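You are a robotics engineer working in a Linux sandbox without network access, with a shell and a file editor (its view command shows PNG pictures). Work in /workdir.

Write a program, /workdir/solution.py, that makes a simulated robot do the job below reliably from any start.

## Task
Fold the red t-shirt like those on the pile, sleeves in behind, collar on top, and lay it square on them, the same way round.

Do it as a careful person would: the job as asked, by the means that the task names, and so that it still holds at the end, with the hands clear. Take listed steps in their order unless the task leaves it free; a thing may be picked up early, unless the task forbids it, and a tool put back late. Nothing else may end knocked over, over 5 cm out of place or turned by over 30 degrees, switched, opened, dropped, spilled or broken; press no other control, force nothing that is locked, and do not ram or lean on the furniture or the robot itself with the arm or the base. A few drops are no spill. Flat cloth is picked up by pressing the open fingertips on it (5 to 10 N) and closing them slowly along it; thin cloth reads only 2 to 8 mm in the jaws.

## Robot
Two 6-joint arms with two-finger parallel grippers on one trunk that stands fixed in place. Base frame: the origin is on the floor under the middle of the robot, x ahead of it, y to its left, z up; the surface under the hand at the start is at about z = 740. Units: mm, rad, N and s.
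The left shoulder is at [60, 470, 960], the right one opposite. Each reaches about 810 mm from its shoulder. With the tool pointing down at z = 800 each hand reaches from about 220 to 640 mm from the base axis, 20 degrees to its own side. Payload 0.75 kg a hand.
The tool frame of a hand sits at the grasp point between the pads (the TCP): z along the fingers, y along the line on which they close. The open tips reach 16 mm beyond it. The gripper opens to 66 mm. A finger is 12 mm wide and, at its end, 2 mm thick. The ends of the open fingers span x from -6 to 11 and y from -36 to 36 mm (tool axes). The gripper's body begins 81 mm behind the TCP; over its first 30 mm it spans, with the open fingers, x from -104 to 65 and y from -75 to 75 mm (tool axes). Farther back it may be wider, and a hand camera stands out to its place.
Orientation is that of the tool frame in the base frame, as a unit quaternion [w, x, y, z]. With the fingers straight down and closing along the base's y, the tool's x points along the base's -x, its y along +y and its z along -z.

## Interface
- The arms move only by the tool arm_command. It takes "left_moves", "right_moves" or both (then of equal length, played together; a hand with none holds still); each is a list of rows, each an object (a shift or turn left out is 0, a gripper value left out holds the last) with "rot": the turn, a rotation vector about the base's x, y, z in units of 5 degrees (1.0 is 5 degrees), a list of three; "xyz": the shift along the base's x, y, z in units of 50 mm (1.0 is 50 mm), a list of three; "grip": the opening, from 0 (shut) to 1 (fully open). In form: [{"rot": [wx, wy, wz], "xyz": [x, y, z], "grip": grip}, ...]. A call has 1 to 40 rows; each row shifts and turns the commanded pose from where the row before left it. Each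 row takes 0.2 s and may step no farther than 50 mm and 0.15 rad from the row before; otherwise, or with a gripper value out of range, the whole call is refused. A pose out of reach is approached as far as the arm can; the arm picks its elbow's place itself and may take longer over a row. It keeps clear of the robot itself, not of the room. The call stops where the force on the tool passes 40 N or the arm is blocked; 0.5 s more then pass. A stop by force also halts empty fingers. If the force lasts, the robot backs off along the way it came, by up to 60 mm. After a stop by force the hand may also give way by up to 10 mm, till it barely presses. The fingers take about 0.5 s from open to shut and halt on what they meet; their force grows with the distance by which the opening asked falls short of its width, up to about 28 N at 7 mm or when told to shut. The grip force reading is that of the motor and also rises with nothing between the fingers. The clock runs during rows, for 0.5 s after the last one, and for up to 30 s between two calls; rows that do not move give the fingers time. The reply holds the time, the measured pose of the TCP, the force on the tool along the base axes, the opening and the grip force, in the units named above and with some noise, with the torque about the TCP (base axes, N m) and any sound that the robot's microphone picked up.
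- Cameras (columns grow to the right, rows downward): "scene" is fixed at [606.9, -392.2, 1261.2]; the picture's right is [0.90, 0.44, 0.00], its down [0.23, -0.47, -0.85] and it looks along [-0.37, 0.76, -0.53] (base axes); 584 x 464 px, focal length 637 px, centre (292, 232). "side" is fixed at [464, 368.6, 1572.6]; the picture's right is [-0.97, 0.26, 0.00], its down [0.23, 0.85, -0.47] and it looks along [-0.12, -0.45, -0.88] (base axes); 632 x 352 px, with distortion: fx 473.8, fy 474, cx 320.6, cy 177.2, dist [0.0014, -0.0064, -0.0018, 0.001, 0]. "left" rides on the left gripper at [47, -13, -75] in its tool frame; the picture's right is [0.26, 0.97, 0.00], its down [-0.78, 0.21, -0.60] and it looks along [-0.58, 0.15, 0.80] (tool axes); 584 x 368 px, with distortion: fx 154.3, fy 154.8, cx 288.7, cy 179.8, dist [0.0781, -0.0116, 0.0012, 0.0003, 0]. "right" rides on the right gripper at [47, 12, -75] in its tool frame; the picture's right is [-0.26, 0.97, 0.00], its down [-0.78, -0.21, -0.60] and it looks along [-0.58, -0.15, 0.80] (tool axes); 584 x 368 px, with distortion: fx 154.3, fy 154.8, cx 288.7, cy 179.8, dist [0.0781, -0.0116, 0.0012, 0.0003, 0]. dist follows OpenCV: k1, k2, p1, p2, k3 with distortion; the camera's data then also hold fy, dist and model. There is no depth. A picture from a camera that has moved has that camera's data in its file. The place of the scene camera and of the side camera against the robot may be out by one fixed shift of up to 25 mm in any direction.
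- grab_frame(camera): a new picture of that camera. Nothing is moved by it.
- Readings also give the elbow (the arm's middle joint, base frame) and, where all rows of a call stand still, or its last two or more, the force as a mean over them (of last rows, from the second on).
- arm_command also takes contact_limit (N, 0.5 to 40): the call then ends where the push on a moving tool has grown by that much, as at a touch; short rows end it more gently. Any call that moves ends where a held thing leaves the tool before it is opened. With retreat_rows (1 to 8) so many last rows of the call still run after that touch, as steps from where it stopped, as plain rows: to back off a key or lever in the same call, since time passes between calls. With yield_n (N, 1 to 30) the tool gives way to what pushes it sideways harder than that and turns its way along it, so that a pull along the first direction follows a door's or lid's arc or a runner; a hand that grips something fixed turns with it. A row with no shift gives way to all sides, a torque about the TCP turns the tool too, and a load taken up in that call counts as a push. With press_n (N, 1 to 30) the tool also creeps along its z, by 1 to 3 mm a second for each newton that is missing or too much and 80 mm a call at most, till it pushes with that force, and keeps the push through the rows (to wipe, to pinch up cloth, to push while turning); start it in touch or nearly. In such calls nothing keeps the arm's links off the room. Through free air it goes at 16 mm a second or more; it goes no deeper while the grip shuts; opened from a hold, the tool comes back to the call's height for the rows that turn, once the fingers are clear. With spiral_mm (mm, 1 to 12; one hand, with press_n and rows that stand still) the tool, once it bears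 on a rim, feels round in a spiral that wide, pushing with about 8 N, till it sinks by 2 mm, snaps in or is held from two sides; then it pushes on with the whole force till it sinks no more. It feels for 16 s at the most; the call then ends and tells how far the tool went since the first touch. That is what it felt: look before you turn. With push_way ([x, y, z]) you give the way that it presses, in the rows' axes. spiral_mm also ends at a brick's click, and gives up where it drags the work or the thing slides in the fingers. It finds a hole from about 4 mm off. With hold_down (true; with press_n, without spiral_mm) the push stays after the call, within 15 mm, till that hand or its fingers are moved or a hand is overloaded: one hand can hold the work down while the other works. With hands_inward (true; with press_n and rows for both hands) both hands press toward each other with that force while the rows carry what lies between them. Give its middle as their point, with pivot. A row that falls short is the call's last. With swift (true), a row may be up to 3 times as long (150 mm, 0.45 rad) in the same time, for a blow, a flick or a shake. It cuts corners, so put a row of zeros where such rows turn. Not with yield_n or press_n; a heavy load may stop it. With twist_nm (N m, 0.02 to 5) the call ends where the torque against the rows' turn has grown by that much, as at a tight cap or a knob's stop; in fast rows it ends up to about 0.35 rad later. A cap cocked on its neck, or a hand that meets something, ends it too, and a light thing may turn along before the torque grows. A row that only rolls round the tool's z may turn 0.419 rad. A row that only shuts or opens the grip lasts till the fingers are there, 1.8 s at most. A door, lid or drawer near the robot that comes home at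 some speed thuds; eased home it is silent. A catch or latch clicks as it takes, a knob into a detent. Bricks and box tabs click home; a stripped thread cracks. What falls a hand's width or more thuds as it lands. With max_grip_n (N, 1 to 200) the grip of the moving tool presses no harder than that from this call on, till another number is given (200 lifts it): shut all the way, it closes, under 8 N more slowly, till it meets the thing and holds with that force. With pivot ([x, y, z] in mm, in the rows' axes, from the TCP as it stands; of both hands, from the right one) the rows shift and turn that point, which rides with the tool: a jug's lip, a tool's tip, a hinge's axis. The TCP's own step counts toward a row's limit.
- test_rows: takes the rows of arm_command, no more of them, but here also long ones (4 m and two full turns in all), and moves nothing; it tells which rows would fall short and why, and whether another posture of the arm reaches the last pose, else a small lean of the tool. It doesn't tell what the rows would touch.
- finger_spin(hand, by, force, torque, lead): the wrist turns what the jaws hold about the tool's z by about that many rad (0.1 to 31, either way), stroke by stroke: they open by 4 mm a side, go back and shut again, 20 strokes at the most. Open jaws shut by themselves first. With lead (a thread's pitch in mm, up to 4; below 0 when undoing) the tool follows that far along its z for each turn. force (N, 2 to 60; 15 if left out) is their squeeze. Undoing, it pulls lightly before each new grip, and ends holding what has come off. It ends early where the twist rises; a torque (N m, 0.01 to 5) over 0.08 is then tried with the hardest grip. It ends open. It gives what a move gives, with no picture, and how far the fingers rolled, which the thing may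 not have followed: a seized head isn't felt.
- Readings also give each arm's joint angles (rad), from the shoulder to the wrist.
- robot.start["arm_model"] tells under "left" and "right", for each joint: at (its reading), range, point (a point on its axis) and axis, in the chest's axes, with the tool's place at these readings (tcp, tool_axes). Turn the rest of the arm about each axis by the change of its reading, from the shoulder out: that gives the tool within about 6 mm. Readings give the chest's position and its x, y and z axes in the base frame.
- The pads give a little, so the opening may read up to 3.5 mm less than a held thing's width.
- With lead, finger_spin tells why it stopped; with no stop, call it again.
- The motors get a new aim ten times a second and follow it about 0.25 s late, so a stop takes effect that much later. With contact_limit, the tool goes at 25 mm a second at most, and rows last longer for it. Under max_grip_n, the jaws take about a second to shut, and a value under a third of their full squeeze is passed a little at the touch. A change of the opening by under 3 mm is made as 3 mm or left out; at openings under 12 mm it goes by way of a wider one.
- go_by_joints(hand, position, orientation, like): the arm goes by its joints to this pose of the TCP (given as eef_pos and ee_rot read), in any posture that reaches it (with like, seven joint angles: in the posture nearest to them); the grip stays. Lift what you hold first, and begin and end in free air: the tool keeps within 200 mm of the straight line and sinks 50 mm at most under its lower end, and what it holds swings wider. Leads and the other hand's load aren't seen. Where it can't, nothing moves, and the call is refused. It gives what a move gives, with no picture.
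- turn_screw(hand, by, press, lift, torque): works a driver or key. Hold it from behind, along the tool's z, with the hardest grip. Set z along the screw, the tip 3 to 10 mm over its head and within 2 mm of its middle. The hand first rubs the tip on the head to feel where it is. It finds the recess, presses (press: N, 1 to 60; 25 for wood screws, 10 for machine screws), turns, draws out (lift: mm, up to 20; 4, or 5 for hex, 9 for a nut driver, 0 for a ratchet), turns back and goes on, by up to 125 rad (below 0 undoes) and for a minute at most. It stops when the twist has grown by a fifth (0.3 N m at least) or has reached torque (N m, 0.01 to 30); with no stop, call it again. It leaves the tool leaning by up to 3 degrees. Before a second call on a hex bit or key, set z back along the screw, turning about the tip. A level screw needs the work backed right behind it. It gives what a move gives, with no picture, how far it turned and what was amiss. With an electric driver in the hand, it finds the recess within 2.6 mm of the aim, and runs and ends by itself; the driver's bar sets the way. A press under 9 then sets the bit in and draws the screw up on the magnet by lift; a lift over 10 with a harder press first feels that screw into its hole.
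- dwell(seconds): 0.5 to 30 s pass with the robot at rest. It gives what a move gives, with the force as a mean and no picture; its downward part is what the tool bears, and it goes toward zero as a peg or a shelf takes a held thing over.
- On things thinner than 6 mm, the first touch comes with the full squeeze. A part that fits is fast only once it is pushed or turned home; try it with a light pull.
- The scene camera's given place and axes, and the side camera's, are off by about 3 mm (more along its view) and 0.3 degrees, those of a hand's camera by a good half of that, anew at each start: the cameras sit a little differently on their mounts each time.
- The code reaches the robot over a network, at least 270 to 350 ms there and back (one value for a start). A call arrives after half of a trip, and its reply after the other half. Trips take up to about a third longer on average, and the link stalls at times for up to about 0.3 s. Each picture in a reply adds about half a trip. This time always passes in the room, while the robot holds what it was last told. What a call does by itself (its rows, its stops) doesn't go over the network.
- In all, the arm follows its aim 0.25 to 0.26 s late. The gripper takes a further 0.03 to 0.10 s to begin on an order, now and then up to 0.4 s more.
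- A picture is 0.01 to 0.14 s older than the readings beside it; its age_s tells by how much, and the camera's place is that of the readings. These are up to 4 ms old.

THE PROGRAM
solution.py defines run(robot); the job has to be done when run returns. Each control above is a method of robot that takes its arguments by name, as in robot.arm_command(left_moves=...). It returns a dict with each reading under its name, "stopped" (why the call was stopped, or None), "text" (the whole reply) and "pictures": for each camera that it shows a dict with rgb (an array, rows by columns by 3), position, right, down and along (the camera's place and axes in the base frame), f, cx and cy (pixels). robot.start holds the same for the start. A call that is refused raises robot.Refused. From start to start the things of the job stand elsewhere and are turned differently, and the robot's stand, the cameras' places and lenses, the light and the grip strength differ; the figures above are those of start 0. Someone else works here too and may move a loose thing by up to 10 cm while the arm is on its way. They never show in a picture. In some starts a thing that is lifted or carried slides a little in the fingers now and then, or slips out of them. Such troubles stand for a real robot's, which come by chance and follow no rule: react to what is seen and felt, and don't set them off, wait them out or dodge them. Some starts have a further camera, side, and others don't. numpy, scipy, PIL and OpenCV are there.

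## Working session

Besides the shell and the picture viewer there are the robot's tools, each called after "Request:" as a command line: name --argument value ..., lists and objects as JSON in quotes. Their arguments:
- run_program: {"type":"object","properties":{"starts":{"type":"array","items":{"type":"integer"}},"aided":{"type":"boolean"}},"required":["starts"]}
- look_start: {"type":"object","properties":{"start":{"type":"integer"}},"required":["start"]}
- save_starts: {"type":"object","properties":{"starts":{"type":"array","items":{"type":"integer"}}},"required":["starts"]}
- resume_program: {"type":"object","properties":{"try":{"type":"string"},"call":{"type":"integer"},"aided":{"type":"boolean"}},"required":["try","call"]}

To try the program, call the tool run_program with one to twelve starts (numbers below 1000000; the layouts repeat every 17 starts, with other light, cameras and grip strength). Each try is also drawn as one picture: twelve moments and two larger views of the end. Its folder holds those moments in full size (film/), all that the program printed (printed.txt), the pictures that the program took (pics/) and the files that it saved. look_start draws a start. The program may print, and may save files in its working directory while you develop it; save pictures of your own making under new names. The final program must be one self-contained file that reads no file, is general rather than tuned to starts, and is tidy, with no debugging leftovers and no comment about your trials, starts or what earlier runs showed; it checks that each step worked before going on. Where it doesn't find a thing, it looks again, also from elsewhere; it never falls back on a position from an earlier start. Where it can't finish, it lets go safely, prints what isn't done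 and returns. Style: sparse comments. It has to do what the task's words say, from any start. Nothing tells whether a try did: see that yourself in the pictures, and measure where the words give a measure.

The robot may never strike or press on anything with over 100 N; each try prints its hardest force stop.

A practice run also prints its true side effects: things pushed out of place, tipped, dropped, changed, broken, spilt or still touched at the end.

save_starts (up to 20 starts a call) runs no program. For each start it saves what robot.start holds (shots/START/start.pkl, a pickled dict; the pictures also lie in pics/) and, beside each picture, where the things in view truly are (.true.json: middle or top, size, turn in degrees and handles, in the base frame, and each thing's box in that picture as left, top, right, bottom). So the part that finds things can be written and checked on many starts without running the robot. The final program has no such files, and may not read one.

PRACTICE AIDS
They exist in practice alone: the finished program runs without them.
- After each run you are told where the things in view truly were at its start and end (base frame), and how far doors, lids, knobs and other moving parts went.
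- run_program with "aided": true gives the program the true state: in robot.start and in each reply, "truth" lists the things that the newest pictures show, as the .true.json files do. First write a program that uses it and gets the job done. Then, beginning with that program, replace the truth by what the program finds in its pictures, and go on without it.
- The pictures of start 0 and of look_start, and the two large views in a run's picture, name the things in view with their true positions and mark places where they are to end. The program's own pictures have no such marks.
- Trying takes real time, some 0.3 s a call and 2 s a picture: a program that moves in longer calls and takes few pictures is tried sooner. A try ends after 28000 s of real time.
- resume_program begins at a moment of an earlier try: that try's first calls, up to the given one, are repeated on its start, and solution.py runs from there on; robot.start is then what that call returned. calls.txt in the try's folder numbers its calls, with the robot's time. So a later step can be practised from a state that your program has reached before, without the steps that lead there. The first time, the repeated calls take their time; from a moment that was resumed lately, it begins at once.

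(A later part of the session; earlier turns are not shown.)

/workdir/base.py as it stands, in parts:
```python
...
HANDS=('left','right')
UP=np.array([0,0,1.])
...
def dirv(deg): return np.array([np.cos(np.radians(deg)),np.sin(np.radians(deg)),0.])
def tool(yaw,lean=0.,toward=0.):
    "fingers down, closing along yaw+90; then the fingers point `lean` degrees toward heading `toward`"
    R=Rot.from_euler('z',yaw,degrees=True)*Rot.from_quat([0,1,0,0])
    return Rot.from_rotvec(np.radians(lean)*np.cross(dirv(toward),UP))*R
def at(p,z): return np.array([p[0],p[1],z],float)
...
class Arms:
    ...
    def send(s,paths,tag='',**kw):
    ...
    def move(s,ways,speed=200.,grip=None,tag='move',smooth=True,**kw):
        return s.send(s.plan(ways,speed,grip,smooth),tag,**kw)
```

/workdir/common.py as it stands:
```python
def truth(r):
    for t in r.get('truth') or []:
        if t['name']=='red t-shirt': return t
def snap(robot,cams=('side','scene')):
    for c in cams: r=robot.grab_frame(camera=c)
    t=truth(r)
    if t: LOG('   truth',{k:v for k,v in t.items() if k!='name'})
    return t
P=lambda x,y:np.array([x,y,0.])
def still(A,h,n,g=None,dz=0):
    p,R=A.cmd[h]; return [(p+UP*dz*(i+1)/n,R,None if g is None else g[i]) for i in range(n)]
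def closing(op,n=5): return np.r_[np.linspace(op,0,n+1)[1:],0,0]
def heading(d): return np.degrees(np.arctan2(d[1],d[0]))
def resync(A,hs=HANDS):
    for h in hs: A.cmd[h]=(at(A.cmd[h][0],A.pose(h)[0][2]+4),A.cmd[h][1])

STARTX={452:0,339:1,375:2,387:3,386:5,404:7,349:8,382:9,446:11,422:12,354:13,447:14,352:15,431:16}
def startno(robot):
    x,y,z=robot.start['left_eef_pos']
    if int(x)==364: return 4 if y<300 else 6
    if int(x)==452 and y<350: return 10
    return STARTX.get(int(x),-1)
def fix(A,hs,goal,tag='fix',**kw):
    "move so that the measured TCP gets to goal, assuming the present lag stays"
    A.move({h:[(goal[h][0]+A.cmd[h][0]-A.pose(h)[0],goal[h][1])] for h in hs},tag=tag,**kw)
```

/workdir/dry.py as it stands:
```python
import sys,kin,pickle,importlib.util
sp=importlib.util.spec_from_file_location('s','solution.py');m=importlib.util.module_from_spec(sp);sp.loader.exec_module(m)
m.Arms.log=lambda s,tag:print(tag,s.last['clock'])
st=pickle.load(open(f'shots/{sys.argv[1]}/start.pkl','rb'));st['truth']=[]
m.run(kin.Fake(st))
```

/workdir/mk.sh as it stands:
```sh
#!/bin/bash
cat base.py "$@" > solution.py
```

View /workdir/v/b.png

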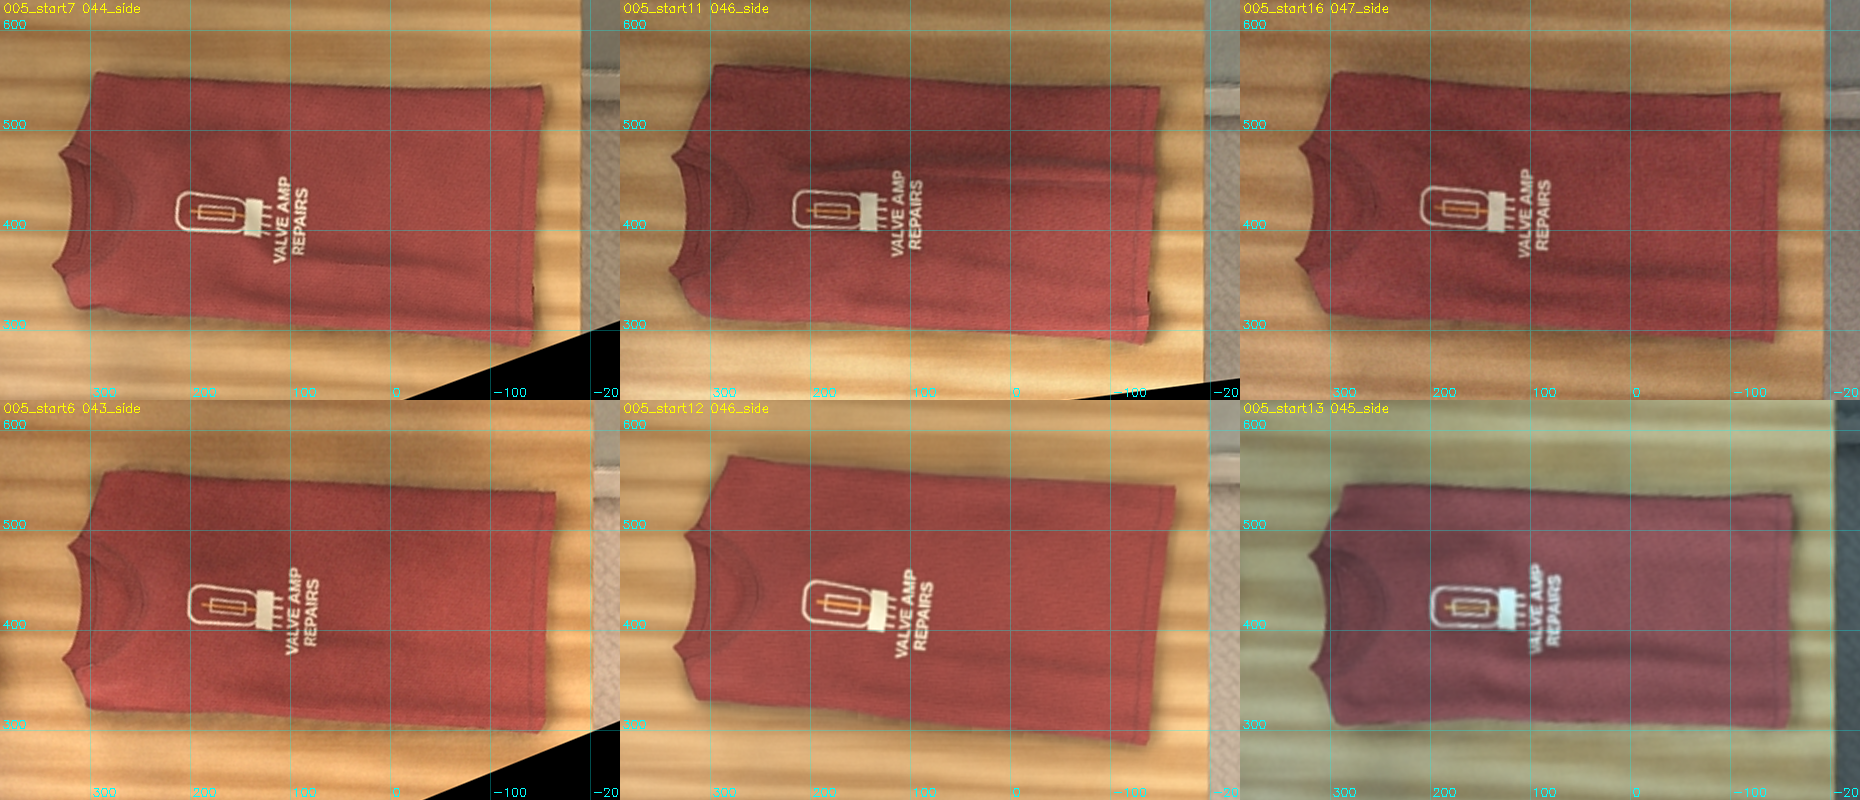

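```bash
cd /workdir; cat > e3.py <<'E'
def run(robot):
    A=Arms(robot)
    n=startno(robot)
    V={7:dict(m=0,H=80,ins=15),11:dict(m=0,H=110,ins=15),16:dict(m=0,H=140,ins=15),6:dict(m=0,H=110,ins=40),
       10:dict(m=0,H=80,ins=40),15:dict(m=0,H=110,ins=25),
       12:dict(m=1,H=110,ins=15),13:dict(m=1,H=80,ins=15),5:dict(m=1,H=140,ins=15),1:dict(m=1,H=110,ins=40)}[n]
    op=.7;W=103
    PILES={7:(450,574,-92),11:(417,552,-80),16:(500,564,-94),6:(401,537,-71),10:(410,538,-89),15:(448,546,-80),12:(533,557,-81),13:(540,545,-75),5:(503,555,-70),1:(402,564,-78)}
    pc=P(*PILES[n][:2]);pa=PILES[n][2]+90;pu=dirv(pa);pv=dirv(pa+90)
    def survey(l=None,r=None):
        A.move({h:[(np.array(x[:3],float),tool(*x[3:]))] for h,x in(('left',l),('right',r)) if x},240,grip=0,tag='look')
        snap(robot,[h for h,x in(('left',l),('right',r)) if x])
    survey((420,330,1080,0,15,180),(330,-130,1080,0,10,180))
    survey((450,480,1050,0,10,180),(330,-100,1080,45,0,0))
    survey((420,250,1080,-40,0,0),(330,-130,1050,90,0,0))
    O=np.array([258,86.5,0]);ang=10.1;u=dirv(ang);v=dirv(ang+90);C=O+245*u
    def slide(c0,a0,c1,a1,pts,yaw,bulge=P(0,0),grip=.8,lean=None,speed=130):
        hs=list(pts)
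        def pose(h,t,z):
            a=a0+t*(a1-a0);c=c0+t*(c1-c0)+np.sin(np.pi*t)*bulge
            p=at(c+pts[h][0]*dirv(a)+pts[h][1]*dirv(a+90),z)
            d=p-np.array([60,470 if h=='left' else -470,z])
            return p,tool(a+yaw[h],(lean or {}).get(h,0),heading(d))
        A.move({h:[pose(h,0,830)] for h in hs},240,grip=grip)
        A.move({h:[pose(h,0,750)] for h in hs},200,tag='press')
        A.move({h:[pose(h,t,750) for t in np.linspace(0,1,9)[1:]] for h in hs},speed,tag='slide')
        A.move({h:[pose(h,1,840)] for h in hs},200,tag='up')
        return snap(robot)
    if V['m']==0:
        t=slide(C,ang,P(445,80),92,{'left':(120,105),'right':(-195,-75)},{'left':0,'right':0},P(15,8));top,bot='left','right'
        dummy=[[258,-165,0],[622,-165,0],[715,221,0],[165,221,0.]]
    else:
        t=slide(C,ang,P(440,50),-92,{'left':(-125,115),'right':(-55,-150)},{'left':0,'right':90},P(0,15),grip=0,lean={'left':8,'right':18});top,bot='right','left'
        dummy=[[622,295,0],[258,295,0],[165,-91,0],[715,-91,0.]]
    c=np.array(t['own_corners'] if t else dummy)
    O=at((c[0]+c[1])/2,0);ang=heading(c[2:].mean(0)-O);u=dirv(ang);v=dirv(ang+90)
    def pinch(g,R,op,shift=None,z=750):
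        hs=list(g)
        A.move({h:[(at(g[h],z+75),R[h])] for h in hs},240,grip=op)
        A.move({h:[(at(g[h],z),R[h])] for h in hs},200,tag='press')
        rows={h:still(A,h,7,closing(op),-1) for h in hs}
        if shift:
            for h in hs: rows[h]=[(p+shift[h]*min(1,(i+1)/5),r,g_) for i,(p,r,g_) in enumerate(rows[h])]
        A.send(rows,'close',press_n=6,push_way=[0,0,-1])
    def release(hs):
        A.send({k:still(A,k,2,[.4,.4],1) for k in hs},'open')
        A.move({k:[(A.cmd[k][0]+UP*80,A.cmd[k][1])] for k in hs},240,tag='up')
    def go(ws,spd,tag): A.move({k:[w[k] for w in ws] for k in ws[0]},spd,tag=tag)
    def fold(g,out,h,back,over):
        R={k:tool(heading(g['left']-g['right'])) for k in HANDS}
        pinch(g,R,op)
        d=g['left']-g['right'];d/=np.linalg.norm(d)
        T={'left':4*d,'right':-4*d}
        W_=lambda s,z:{k:(at(g[k]+T[k]+s*out,758+z),R[k]) for k in HANDS}
        go([W_(-back*.08,h*.35),W_(-back*.4,h*.8),W_(-back,h+10)],200,'peel')
        go([W_(-back*.6,h*.55),W_(-back*.25+over*.3,h*.22),W_(over,18)],160,'lay')
        release(HANDS)
        return snap(robot)
    sg=1 if V['m']==0 else -1
    t=fold({top:O+450*u+sg*W*v,bot:O+20*u+sg*W*v},sg*v,170,150,20)
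    survey((400,300,1050,0,10,180),(330,-130,1050,45,0,0))
    if t:
        c=np.array(t['own_corners']);nk=at(t['neck'],0)
        O=at(c[1 if sg>0 else 0],0)+sg*180*v;ang=heading(nk-O);u=dirv(ang);v=dirv(ang+90)
    else: O=O+30*sg*v
    t=fold({top:O+450*u-sg*W*v,bot:O+20*u-sg*W*v},-sg*v,170,135,0)
    survey((400,300,1050,0,10,180),(330,-130,1050,45,0,0));snap(robot)
    if t:
        nk=at(t['neck'],0);O=O+((nk-O)@v)*v;O=nk-478*u
    M=O+234*u
    if V['m']==0:
        t=slide(M,ang,P(430,65),0,{'left':(65,60),'right':(-140,-60)},{'left':0,'right':-90},P(0,10),grip=.5)
        if t:
            c=np.array(t['own_corners']);nk=at(t['neck'],0);O=at((c[0]+c[1])/2,0);ang=heading(nk-O);u=dirv(ang);v=dirv(ang+90);M=nk-244*u
        else: ang=0;u=dirv(0);v=dirv(90);M=P(430,65)
        half=84;Y={'left':90,'right':-90};ln=10
    else:
        half=97;Y={'left':0,'right':0};ln=0
    S={'left':1,'right':-1}
    def two(m,a,z,half,lean=0):
        return {k:(at(m+S[k]*half*dirv(a+90),z),Rot.from_rotvec(np.radians(lean)*np.cross(dirv(a),UP))*tool(a+Y[k],ln,a-90*S[k])) for k in HANDS}
    w=two(M,ang,0,half)
    if V['m']==0: pinch({k:w[k][0] for k in HANDS},{k:w[k][1] for k in HANDS},op);half+=3
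    else: pinch({k:w[k][0] for k in HANDS},{k:w[k][1] for k in HANDS},op,{k:-S[k]*10*v for k in HANDS});half-=7
    snap(robot,('left','right','side'))
    if V['m']==0: go([two(M+P(10,0),ang,860,half,10),two(M+P(45,0),0,960,half,25),two(P(530,70),0,1020,half,45)],200,'lift')
    else: go([two(M,ang,880,half),two(M+P(0,-10),ang+15,1015,half),two(P(450,50),-40,1025,half,15),two(P(530,70),0,1020,half,45)],200,'lift')
    snap(robot)
    go([two(P(500,70),0,955,half,35),two(P(420,70),0,875,half,20)],160,'lay');snap(robot)
    go([two(P(350,70),0,815,half,8),two(P(305,70),0,790,half,0)],160,'lay')
    release(HANDS)
    survey((400,250,1050,0,10,180),(330,-250,1050,45,0,0));t=snap(robot)
    B=P(305+108,70)
    if t: nk=at(t['neck'],0);B=nk-113*dirv(heading(nk-P(305,70)))
    B1=pc-250*pv
    t=slide(B,0,B1,pa,{'left':(0,0)},{'left':0},grip=1.,speed=150)
    survey((B1[0],B1[1]+120,1050,0,10,180));t=snap(robot)
    if t: nk=at(t['neck'],0);B1=nk-113*pu
    ins=V['ins'];g=B1+(108-ins)*pv+5*pu;H=V['H']
    pinch({'left':g},{'left':tool(pa)},.85)
    snap(robot,('left','side'))
    e=pc+(108-ins)*pv+5*pu;d=(e-g)/np.linalg.norm(e-g)
    L=lambda p,z,l=0:{'left':(at(p,z),tool(pa,l,pa+90))}
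    go([L(g+5*d,758+H*.6),L(g+30*d,758+H)],150,'lift');snap(robot)
    go([L(g+80*d,758+H),L(g+130*d,758+42+(H-42)*.5,5)],120,'drag');snap(robot)
    go([L(e-50*d,758+42+28,12),L(e,758+42+22,15)],120,'drag');snap(robot)
    release(['left'])
    survey((pc[0],pc[1]-20,1050,0,10,180))
    A.move({'left':[(np.array([230,330,1100.]),tool(0))]},240,tag='away')
    snap(robot)
E
./mk.sh common.py e3.py; for s in 11 12 5; do echo == $s; python3 dry.py $s | grep -A2 '!!!' ;python3 dry.py $s | tail -1; done
```

```text
== 11
away 119.2
== 12
   [left] rows 24 ikerr 207.9 dq 0.15 clear 77 reach 557 q4 -0.00..0.09 q5 0.78..1.16 q6 -3.05..-1.10 !!!!
   [right] rows 24 ikerr 0.0 dq 0.10 clear 55 reach 565 q4 -0.00..0.12 q5 0.92..1.01 q6 -0.72..1.20 
move 22.4
   [left] rows 4 ikerr 207.8 dq 0.09 clear 76 reach 343 q4 -0.01..-0.00 q5 0.54..0.75 q6 -3.05..-3.05 !!!!
   [right] rows 4 ikerr 0.0 dq 0.07 clear 76 reach 423 q4 -0.00..-0.00 q5 0.73..0.90 q6 -0.72..-0.72 
press 24.0
   [left] rows 7 ikerr 207.0 dq 0.00 clear 75 reach 338 q4 -0.01..-0.01 q5 0.54..0.54 q6 -3.05..-3.05 !!!!
   [right] rows 7 ikerr 0.0 dq 0.00 clear 75 reach 420 q4 -0.00..-0.00 q5 0.73..0.73 q6 -0.72..-0.72 
close 26.3
   [left] rows 9 ikerr 247.3 dq 0.17 clear 84 reach 500 q4 -0.01..-0.00 q5 0.57..1.33 q6 -3.05..-3.05 !!!!
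   [right] rows 9 ikerr 0.0 dq 0.18 clear 84 reach 557 q4 -0.00..-0.00 q5 0.75..1.49 q6 -0.94..-0.73 
peel 28.9
   [left] rows 10 ikerr 246.6 dq 0.12 clear 62 reach 494 q4 -0.01..-0.00 q5 0.59..1.30 q6 -3.05..-3.05 !!!!
   [right] rows 10 ikerr 0.0 dq 0.13 clear 62 reach 552 q4 -0.00..-0.00 q5 0.76..1.46 q6 -0.94..-0.69 
lay 31.8
   [left] rows 2 ikerr 202.0 dq 0.00 clear 62 reach 320 q4 -0.01..-0.01 q5 0.59..0.59 q6 -3.05..-3.05 !!!!
   [right] rows 2 ikerr 0.0 dq 0.00 clear 62 reach 404 q4 -0.00..-0.00 q5 0.76..0.76 q6 -0.69..-0.69 
open 33.0
   [left] rows 4 ikerr 202.9 dq 0.10 clear 62 reach 334 q4 -0.01..-0.00 q5 0.62..0.86 q6 -3.05..-3.05 !!!!
   [right] rows 4 ikerr 0.0 dq 0.08 clear 62 reach 415 q4 -0.00..-0.00 q5 0.79..0.98 q6 -0.69..-0.69 
up 34.7
   [left] rows 13 ikerr 559.0 dq 0.09 clear 109 reach 501 q4 0.00..0.08 q5 0.88..1.74 q6 -3.05..-3.05 !!!!
   [right] rows 13 ikerr 0.0 dq 0.07 clear 109 reach 522 q4 -0.00..0.00 q5 0.99..1.62 q6 -0.67..0.11 
look 38.1
   [left] rows 13 ikerr 552.5 dq 0.07 clear 151 reach 500 q4 -0.00..0.08 q5 1.08..1.71 q6 -3.05..-3.05 !!!!
   [right] rows 13 ikerr 0.0 dq 0.10 clear 151 reach 556 q4 -0.00..0.00 q5 1.27..1.61 q6 -0.96..0.09 
move 41.6
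   [left] rows 4 ikerr 250.0 dq 0.06 clear 76 reach 496 q4 -0.00..-0.00 q5 0.92..1.06 q6 -3.05..-3.05 !!!!
   [right] rows 4 ikerr 0.0 dq 0.06 clear 76 reach 555 q4 -0.00..-0.00 q5 1.12..1.25 q6 -0.96..-0.96 
press 43.2
   [left] rows 7 ikerr 249.8 dq 0.00 clear 75 reach 493 q4 -0.00..-0.00 q5 0.92..0.92 q6 -3.05..-3.05 !!!!
   [right] rows 7 ikerr 0.0 dq 0.00 clear 75 reach 552 q4 -0.00..-0.00 q5 1.12..1.12 q6 -0.96..-0.96 
close 45.5
   [left] rows 9 ikerr 249.8 dq 0.11 clear 84 reach 491 q4 -0.00..-0.00 q5 0.93..1.18 q6 -3.05..-3.05 !!!!
   [right] rows 9 ikerr 0.0 dq 0.10 clear 84 reach 550 q4 -0.00..-0.00 q5 1.13..1.29 q6 -0.96..-0.80 
peel 48.1
   [left] rows 9 ikerr 251.4 dq 0.09 clear 102 reach 491 q4 -0.00..-0.00 q5 0.94..1.16 q6 -3.05..-3.05 !!!!
   [right] rows 9 ikerr 0.0 dq 0.11 clear 102 reach 550 q4 -0.00..-0.00 q5 1.11..1.27 q6 -0.97..-0.80 
lay 50.8
   [left] rows 2 ikerr 251.4 dq 0.00 clear 102 reach 491 q4 -0.00..-0.00 q5 0.97..0.97 q6 -3.05..-3.05 !!!!
   [right] rows 2 ikerr 0.0 dq 0.00 clear 102 reach 550 q4 -0.00..-0.00 q5 1.16..1.16 q6 -0.97..-0.97 
open 52.0
   [left] rows 4 ikerr 251.6 dq 0.07 clear 113 reach 501 q4 -0.00..-0.00 q5 0.99..1.16 q6 -3.05..-3.05 !!!!
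   [right] rows 4 ikerr 0.0 dq 0.07 clear 113 reach 558 q4 -0.00..-0.00 q5 1.18..1.34 q6 -0.97..-0.97 
up 53.7
   [left] rows 13 ikerr 559.0 dq 0.06 clear 188 reach 501 q4 0.00..0.08 q5 1.17..1.74 q6 -3.05..-3.05 !!!!
   [right] rows 13 ikerr 0.0 dq 0.10 clear 176 reach 556 q4 -0.00..0.00 q5 1.34..1.62 q6 -0.95..0.11 
look 57.1
   [left] rows 19 ikerr 612.8 dq 3.14 clear 151 reach 606 q4 -0.00..0.07 q5 1.48..1.73 q6 -3.05..0.09 !!!!
   [right] rows 19 ikerr 0.0 dq 0.16 clear 73 reach 592 q4 0.00..0.00 q5 1.40..1.61 q6 0.15..2.70 
move 61.8
   [left] rows 4 ikerr 56.3 dq 0.08 clear 76 reach 606 q4 -0.00..-0.00 q5 1.47..1.65 q6 -0.83..-0.83 !!!!
   [right] rows 4 ikerr 0.0 dq 0.06 clear 58 reach 591 q4 0.00..0.00 q5 1.31..1.44 q6 2.70..2.70 
press 63.4
   [left] rows 7 ikerr 47.6 dq 0.03 clear 75 reach 603 q4 -0.00..-0.00 q5 1.40..1.45 q6 -0.83..-0.82 !!!!
   [right] rows 7 ikerr 0.0 dq 0.01 clear 60 reach 593 q4 0.00..0.00 q5 1.31..1.34 q6 2.68..2.69 
close 65.7
   [left] rows 20 ikerr 32.8 dq 0.25 clear 85 reach 606 q4 -0.69..0.02 q5 0.87..1.88 q6 -0.82..1.08 !!!!
   [right] rows 20 ikerr 115.4 dq 0.24 clear 67 reach 606 q4 -0.61..0.00 q5 1.35..1.96 q6 0.68..2.68 !!!!
lift 70.5
   [left] rows 8 ikerr 0.0 dq 0.06 clear 141 reach 493 q4 -0.67..-0.35 q5 0.82..0.87 q6 1.02..1.07 
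   [right] rows 8 ikerr 139.6 dq 0.12 clear 141 reach 604 q4 -0.60..-0.39 q5 1.73..2.20 q6 0.67..0.68 !!!!
lay 73.0
   [left] rows 7 ikerr 0.0 dq 0.08 clear 60 reach 436 q4 -0.33..0.00 q5 0.78..0.82 q6 0.90..1.02 
   [right] rows 7 ikerr 135.5 dq 0.14 clear 60 reach 604 q4 -0.38..0.00 q5 2.20..2.20 q6 0.67..1.07 !!!!
lay 75.2
   [left] rows 2 ikerr 0.0 dq 0.00 clear 60 reach 396 q4 0.00..0.00 q5 0.78..0.78 q6 0.90..0.90 
   [right] rows 2 ikerr 135.1 dq 0.00 clear 60 reach 604 q4 0.00..0.00 q5 2.20..2.20 q6 1.07..1.07 !!!!
open 76.5
   [left] rows 4 ikerr 0.0 dq 0.09 clear 60 reach 410 q4 0.00..0.00 q5 0.81..1.01 q6 0.90..0.90 
   [right] rows 4 ikerr 125.9 dq 0.00 clear 60 reach 604 q4 0.00..0.00 q5 2.20..2.20 q6 1.07..1.07 !!!!
up 78.1
   [left] rows 9 ikerr 0.0 dq 0.12 clear 113 reach 521 q4 0.01..0.09 q5 1.03..1.76 q6 0.54..0.88 
   [right] rows 9 ikerr 353.3 dq 0.80 clear 112 reach 604 q4 -0.82..0.00 q5 2.20..2.20 q6 -1.66..1.04 !!!!
look 80.8
   [left] rows 8 ikerr 0.0 dq 0.11 clear 156 reach 538 q4 0.00..0.09 q5 1.22..1.73 q6 0.55..0.85 
--
   [left] rows 8 ikerr 18.6 dq 0.27 clear 123 reach 603 q4 0.00..0.02 q5 1.28..2.10 q6 0.08..0.44 !!!!
look 92.5
   [left] rows 7 ikerr 12.5 dq 0.30 clear 124 reach 605 q4 0.00..0.02 q5 1.13..2.13 q6 0.09..0.29 !!!!
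move 94.7
   [left] rows 4 ikerr 0.0 dq 0.06 clear 76 reach 510 q4 0.00..0.00 q5 0.97..1.10 q6 0.29..0.29 
away 113.4
== 5
   [left] rows 24 ikerr 207.9 dq 0.15 clear 77 reach 557 q4 -0.00..0.09 q5 0.78..1.16 q6 -3.05..-1.10 !!!!
   [right] rows 24 ikerr 0.0 dq 0.10 clear 55 reach 565 q4 -0.00..0.12 q5 0.92..1.01 q6 -0.72..1.20 
move 22.2
   [left] rows 4 ikerr 207.8 dq 0.09 clear 76 reach 343 q4 -0.01..-0.00 q5 0.54..0.75 q6 -3.05..-3.05 !!!!
   [right] rows 4 ikerr 0.0 dq 0.07 clear 76 reach 423 q4 -0.00..-0.00 q5 0.73..0.90 q6 -0.72..-0.72 
press 23.9
   [left] rows 7 ikerr 207.0 dq 0.00 clear 75 reach 338 q4 -0.01..-0.01 q5 0.54..0.54 q6 -3.05..-3.05 !!!!
   [right] rows 7 ikerr 0.0 dq 0.00 clear 75 reach 420 q4 -0.00..-0.00 q5 0.73..0.73 q6 -0.72..-0.72 
close 26.1
   [left] rows 9 ikerr 247.3 dq 0.17 clear 84 reach 500 q4 -0.01..-0.00 q5 0.57..1.33 q6 -3.05..-3.05 !!!!
   [right] rows 9 ikerr 0.0 dq 0.18 clear 84 reach 557 q4 -0.00..-0.00 q5 0.75..1.49 q6 -0.94..-0.73 
peel 28.8
   [left] rows 10 ikerr 246.6 dq 0.12 clear 62 reach 494 q4 -0.01..-0.00 q5 0.59..1.30 q6 -3.05..-3.05 !!!!
   [right] rows 10 ikerr 0.0 dq 0.13 clear 62 reach 552 q4 -0.00..-0.00 q5 0.76..1.46 q6 -0.94..-0.69 
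lay 31.6
   [left] rows 2 ikerr 202.0 dq 0.00 clear 62 reach 320 q4 -0.01..-0.01 q5 0.59..0.59 q6 -3.05..-3.05 !!!!
   [right] rows 2 ikerr 0.0 dq 0.00 clear 62 reach 404 q4 -0.00..-0.00 q5 0.76..0.76 q6 -0.69..-0.69 
open 32.9
   [left] rows 4 ikerr 202.9 dq 0.10 clear 62 reach 334 q4 -0.01..-0.00 q5 0.62..0.86 q6 -3.05..-3.05 !!!!
   [right] rows 4 ikerr 0.0 dq 0.08 clear 62 reach 415 q4 -0.00..-0.00 q5 0.79..0.98 q6 -0.69..-0.69 
up 34.5
   [left] rows 13 ikerr 559.0 dq 0.09 clear 109 reach 501 q4 0.00..0.08 q5 0.88..1.74 q6 -3.05..-3.05 !!!!
   [right] rows 13 ikerr 0.0 dq 0.07 clear 109 reach 522 q4 -0.00..0.00 q5 0.99..1.62 q6 -0.67..0.11 
look 38.0
   [left] rows 13 ikerr 552.5 dq 0.07 clear 151 reach 500 q4 -0.00..0.08 q5 1.08..1.71 q6 -3.05..-3.05 !!!!
   [right] rows 13 ikerr 0.0 dq 0.10 clear 151 reach 556 q4 -0.00..0.00 q5 1.27..1.61 q6 -0.96..0.09 
move 41.4
   [left] rows 4 ikerr 250.0 dq 0.06 clear 76 reach 496 q4 -0.00..-0.00 q5 0.92..1.06 q6 -3.05..-3.05 !!!!
   [right] rows 4 ikerr 0.0 dq 0.06 clear 76 reach 555 q4 -0.00..-0.00 q5 1.12..1.25 q6 -0.96..-0.96 
press 43.1
   [left] rows 7 ikerr 249.8 dq 0.00 clear 75 reach 493 q4 -0.00..-0.00 q5 0.92..0.92 q6 -3.05..-3.05 !!!!
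   [right] rows 7 ikerr 0.0 dq 0.00 clear 75 reach 552 q4 -0.00..-0.00 q5 1.12..1.12 q6 -0.96..-0.96 
close 45.3
   [left] rows 9 ikerr 249.8 dq 0.11 clear 84 reach 491 q4 -0.00..-0.00 q5 0.93..1.18 q6 -3.05..-3.05 !!!!
   [right] rows 9 ikerr 0.0 dq 0.10 clear 84 reach 550 q4 -0.00..-0.00 q5 1.13..1.29 q6 -0.96..-0.80 
peel 48.0
   [left] rows 9 ikerr 251.4 dq 0.09 clear 102 reach 491 q4 -0.00..-0.00 q5 0.94..1.16 q6 -3.05..-3.05 !!!!
   [right] rows 9 ikerr 0.0 dq 0.11 clear 102 reach 550 q4 -0.00..-0.00 q5 1.11..1.27 q6 -0.97..-0.80 
lay 50.6
   [left] rows 2 ikerr 251.4 dq 0.00 clear 102 reach 491 q4 -0.00..-0.00 q5 0.97..0.97 q6 -3.05..-3.05 !!!!
   [right] rows 2 ikerr 0.0 dq 0.00 clear 102 reach 550 q4 -0.00..-0.00 q5 1.16..1.16 q6 -0.97..-0.97 
open 51.9
   [left] rows 4 ikerr 251.6 dq 0.07 clear 113 reach 501 q4 -0.00..-0.00 q5 0.99..1.16 q6 -3.05..-3.05 !!!!
   [right] rows 4 ikerr 0.0 dq 0.07 clear 113 reach 558 q4 -0.00..-0.00 q5 1.18..1.34 q6 -0.97..-0.97 
up 53.5
   [left] rows 13 ikerr 559.0 dq 0.06 clear 188 reach 501 q4 0.00..0.08 q5 1.17..1.74 q6 -3.05..-3.05 !!!!
   [right] rows 13 ikerr 0.0 dq 0.10 clear 176 reach 556 q4 -0.00..0.00 q5 1.34..1.62 q6 -0.95..0.11 
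look 57.0
   [left] rows 19 ikerr 612.8 dq 3.14 clear 151 reach 606 q4 -0.00..0.07 q5 1.48..1.73 q6 -3.05..0.09 !!!!
   [right] rows 19 ikerr 0.0 dq 0.16 clear 73 reach 592 q4 0.00..0.00 q5 1.40..1.61 q6 0.15..2.70 
move 61.6
   [left] rows 4 ikerr 56.3 dq 0.08 clear 76 reach 606 q4 -0.00..-0.00 q5 1.47..1.65 q6 -0.83..-0.83 !!!!
   [right] rows 4 ikerr 0.0 dq 0.06 clear 58 reach 591 q4 0.00..0.00 q5 1.31..1.44 q6 2.70..2.70 
press 63.2
   [left] rows 7 ikerr 47.6 dq 0.03 clear 75 reach 603 q4 -0.00..-0.00 q5 1.40..1.45 q6 -0.83..-0.82 !!!!
   [right] rows 7 ikerr 0.0 dq 0.01 clear 60 reach 593 q4 0.00..0.00 q5 1.31..1.34 q6 2.68..2.69 
close 65.5
   [left] rows 20 ikerr 32.8 dq 0.25 clear 85 reach 606 q4 -0.69..0.02 q5 0.87..1.88 q6 -0.82..1.08 !!!!
   [right] rows 20 ikerr 115.4 dq 0.24 clear 67 reach 606 q4 -0.61..0.00 q5 1.35..1.96 q6 0.68..2.68 !!!!
lift 70.3
   [left] rows 8 ikerr 0.0 dq 0.06 clear 141 reach 493 q4 -0.67..-0.35 q5 0.82..0.87 q6 1.02..1.07 
   [right] rows 8 ikerr 139.6 dq 0.12 clear 141 reach 604 q4 -0.60..-0.39 q5 1.73..2.20 q6 0.67..0.68 !!!!
lay 72.8
   [left] rows 7 ikerr 0.0 dq 0.08 clear 60 reach 436 q4 -0.33..0.00 q5 0.78..0.82 q6 0.90..1.02 
   [right] rows 7 ikerr 135.5 dq 0.14 clear 60 reach 604 q4 -0.38..0.00 q5 2.20..2.20 q6 0.67..1.07 !!!!
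lay 75.0
   [left] rows 2 ikerr 0.0 dq 0.00 clear 60 reach 396 q4 0.00..0.00 q5 0.78..0.78 q6 0.90..0.90 
   [right] rows 2 ikerr 135.1 dq 0.00 clear 60 reach 604 q4 0.00..0.00 q5 2.20..2.20 q6 1.07..1.07 !!!!
open 76.3
   [left] rows 4 ikerr 0.0 dq 0.09 clear 60 reach 410 q4 0.00..0.00 q5 0.81..1.01 q6 0.90..0.90 
   [right] rows 4 ikerr 125.9 dq 0.00 clear 60 reach 604 q4 0.00..0.00 q5 2.20..2.20 q6 1.07..1.07 !!!!
up 78.0
   [left] rows 9 ikerr 0.0 dq 0.12 clear 113 reach 521 q4 0.01..0.09 q5 1.03..1.76 q6 0.54..0.88 
   [right] rows 9 ikerr 353.3 dq 0.80 clear 112 reach 604 q4 -0.82..0.00 q5 2.20..2.20 q6 -1.66..1.04 !!!!
look 80.6
   [left] rows 8 ikerr 0.0 dq 0.11 clear 156 reach 538 q4 0.00..0.09 q5 1.22..1.73 q6 0.55..0.85 
--
   [left] rows 8 ikerr 23.3 dq 0.45 clear 106 reach 605 q4 0.00..0.02 q5 1.33..2.20 q6 0.06..0.60 !!!!
look 92.5
   [left] rows 7 ikerr 107.2 dq 0.17 clear 108 reach 605 q4 0.00..0.03 q5 2.20..2.20 q6 0.08..0.47 !!!!
move 94.7
   [left] rows 4 ikerr 172.6 dq 0.00 clear 76 reach 604 q4 0.00..0.00 q5 2.20..2.20 q6 0.47..0.47 !!!!
press 96.4
   [left] rows 7 ikerr 173.6 dq 0.00 clear 75 reach 604 q4 0.00..0.00 q5 2.20..2.20 q6 0.47..0.47 !!!!
close 98.6
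   [left] rows 8 ikerr 167.7 dq 0.02 clear 81 reach 604 q4 0.00..0.00 q5 2.20..2.20 q6 0.42..0.47 !!!!
lift 101.1
   [left] rows 8 ikerr 175.9 dq 0.26 clear 110 reach 604 q4 -0.42..0.00 q5 2.20..2.20 q6 -0.49..0.41 !!!!
drag 103.5
   [left] rows 8 ikerr 269.2 dq 0.14 clear 12 reach 604 q4 -0.84..-0.45 q5 2.20..2.20 q6 -1.18..-0.54 !!!!
drag 106.0
   [left] rows 2 ikerr 268.9 dq 0.00 clear 12 reach 604 q4 -0.84..-0.84 q5 2.20..2.20 q6 -1.18..-1.18 !!!!
open 107.2
   [left] rows 4 ikerr 261.8 dq 0.03 clear 12 reach 604 q4 -0.83..-0.79 q5 2.20..2.20 q6 -1.17..-1.09 !!!!
up 108.9
   [left] rows 6 ikerr 216.6 dq 0.25 clear 19 reach 604 q4 -0.77..-0.11 q5 2.20..2.20 q6 -1.08..-0.31 !!!!
look 110.9
   [left] rows 10 ikerr 481.5 dq 0.57 clear 136 reach 604 q4 -1.54..-0.14 q5 2.20..2.20 q6 -1.71..-0.35 !!!!
away 113.8
away 113.8
```

```bash
cd /workdir && ls && cat base.py && cat common.py
```

```text
base.py
common.py
dry.py
e1.py
e2.py
e3.py
kin.py
mk.sh
mont.py
pics
runs
shots
solution.py
start0
tops.py
v
vis.py
import numpy as np, time
from scipy.spatial.transform import Rotation as Rot, Slerp
def LOG(*a):
    with open('log.txt','a') as f: print(*a,file=f)
HANDS=('left','right')
UP=np.array([0,0,1.])
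TABLE=740.
def dirv(deg): return np.array([np.cos(np.radians(deg)),np.sin(np.radians(deg)),0.])
def tool(yaw,lean=0.,toward=0.):
    "fingers down, closing along yaw+90; then the fingers point `lean` degrees toward heading `toward`"
    R=Rot.from_euler('z',yaw,degrees=True)*Rot.from_quat([0,1,0,0])
    return Rot.from_rotvec(np.radians(lean)*np.cross(dirv(toward),UP))*R
def at(p,z): return np.array([p[0],p[1],z],float)
def ease(t): return t*t*(3-2*t)
class Arms:
    def __init__(s,robot):
        s.robot=robot; s.last=robot.start; s.T0=time.time()
        s.cmd={h:s.pose(h) for h in HANDS}
        s.grip={h:1. for h in HANDS}
    def pose(s,h):
        q=s.last[h+'_ee_rot']
        return np.array(s.last[h+'_eef_pos'],float),Rot.from_quat([q[1],q[2],q[3],q[0]])
    def log(s,tag):
        r=s.last
        LOG(f"{tag:10s} t={r['clock']} real={time.time()-s.T0:.0f}",r['stopped'] or '')
        for h in HANDS:
            p,R=s.pose(h)
            LOG('     ',h[0],p,'err',np.round(p-s.cmd[h][0],1),'rot',np.round(np.degrees((R*s.cmd[h][1].inv()).as_rotvec()),1),'F',r[h+'_ft_force'],'w',r[h+'_gripper_width'],r[h+'_finger_force'])
    def send(s,paths,tag='',**kw):
        "paths: hand -> list of (pos,rot,grip)"
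        n=max(len(p) for p in paths.values())
        for i in range(0,n,40):
            args={}
            for h,path in paths.items():
                path=path+[path[-1]]*(n-len(path)); rows=[]
                p0,R0=s.cmd[h]
                for p,R,g in path[i:i+40]:
                    row={'xyz':[float(x) for x in (p-p0)/50],'rot':[float(x) for x in np.degrees((R*R0.inv()).as_rotvec())/5]}
                    if g is not None: row['grip']=float(g); s.grip[h]=g
                    rows.append(row); p0,R0=p,R
                args[h+'_moves']=rows; s.cmd[h]=(p0,R0)
            s.last=s.robot.arm_command(**args,**kw)
            s.log(tag)
            if s.last['stopped']:
                for h in paths: s.cmd[h]=s.pose(h)
                return False
        return True
    def plan(s,ways,speed=200.,grip=None,smooth=True):
        "ways: hand -> equally many (pos,rot) waypoints"
        full={h:[s.cmd[h]]+list(w) for h,w in ways.items()}
        m=len(next(iter(full.values())))
        dur=np.zeros(m-1)
        for w in full.values():
            for i in range(m-1):
                dur[i]=max(dur[i],np.linalg.norm(w[i+1][0]-w[i][0])/speed,(w[i+1][1]*w[i][1].inv()).magnitude()/.72,1e-4)
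        T=np.r_[0,np.cumsum(dur)]
        ramp=.4 if smooth else 0.
        n=max(1,int(np.ceil((T[-1]+ramp)/.2)))
        tt=(np.arange(n)+.5)*.2
        v=np.minimum(1,np.minimum(tt,n*.2-tt)/ramp) if smooth else np.ones(n)
        ts=np.minimum(np.cumsum(v)/v.sum()*T[-1],T[-1])
        out={}
        for h,w in full.items():
            P=np.array([x[0] for x in w]); S=Slerp(T,Rot.concatenate([x[1] for x in w]))
            g=grip.get(h) if isinstance(grip,dict) else grip
            out[h]=[(np.array([np.interp(t,T,P[:,k]) for k in range(3)]),S(t),g) for t in ts]
        return out
    def move(s,ways,speed=200.,grip=None,tag='move',smooth=True,**kw):
        return s.send(s.plan(ways,speed,grip,smooth),tag,**kw)
def truth(r):
    for t in r.get('truth') or []:
        if t['name']=='red t-shirt': return t
def snap(robot,cams=('side','scene')):
    for c in cams: r=robot.grab_frame(camera=c)
    t=truth(r)
    if t: LOG('   truth',{k:v for k,v in t.items() if k!='name'})
    return t
P=lambda x,y:np.array([x,y,0.])
def still(A,h,n,g=None,dz=0):
    p,R=A.cmd[h]; return [(p+UP*dz*(i+1)/n,R,None if g is None else g[i]) for i in range(n)]
def closing(op,n=5): return np.r_[np.linspace(op,0,n+1)[1:],0,0]
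def heading(d): return np.degrees(np.arctan2(d[1],d[0]))
def resync(A,hs=HANDS):
    for h in hs: A.cmd[h]=(at(A.cmd[h][0],A.pose(h)[0][2]+4),A.cmd[h][1])

STARTX={452:0,339:1,375:2,387:3,386:5,404:7,349:8,382:9,446:11,422:12,354:13,447:14,352:15,431:16}
def startno(robot):
    x,y,z=robot.start['left_eef_pos']
    if int(x)==364: return 4 if y<300 else 6
    if int(x)==452 and y<350: return 10
    return STARTX.get(int(x),-1)
def fix(A,hs,goal,tag='fix',**kw):
    "move so that the measured TCP gets to goal, assuming the present lag stays"
    A.move({h:[(goal[h][0]+A.cmd[h][0]-A.pose(h)[0],goal[h][1])] for h in hs},tag=tag,**kw)
```

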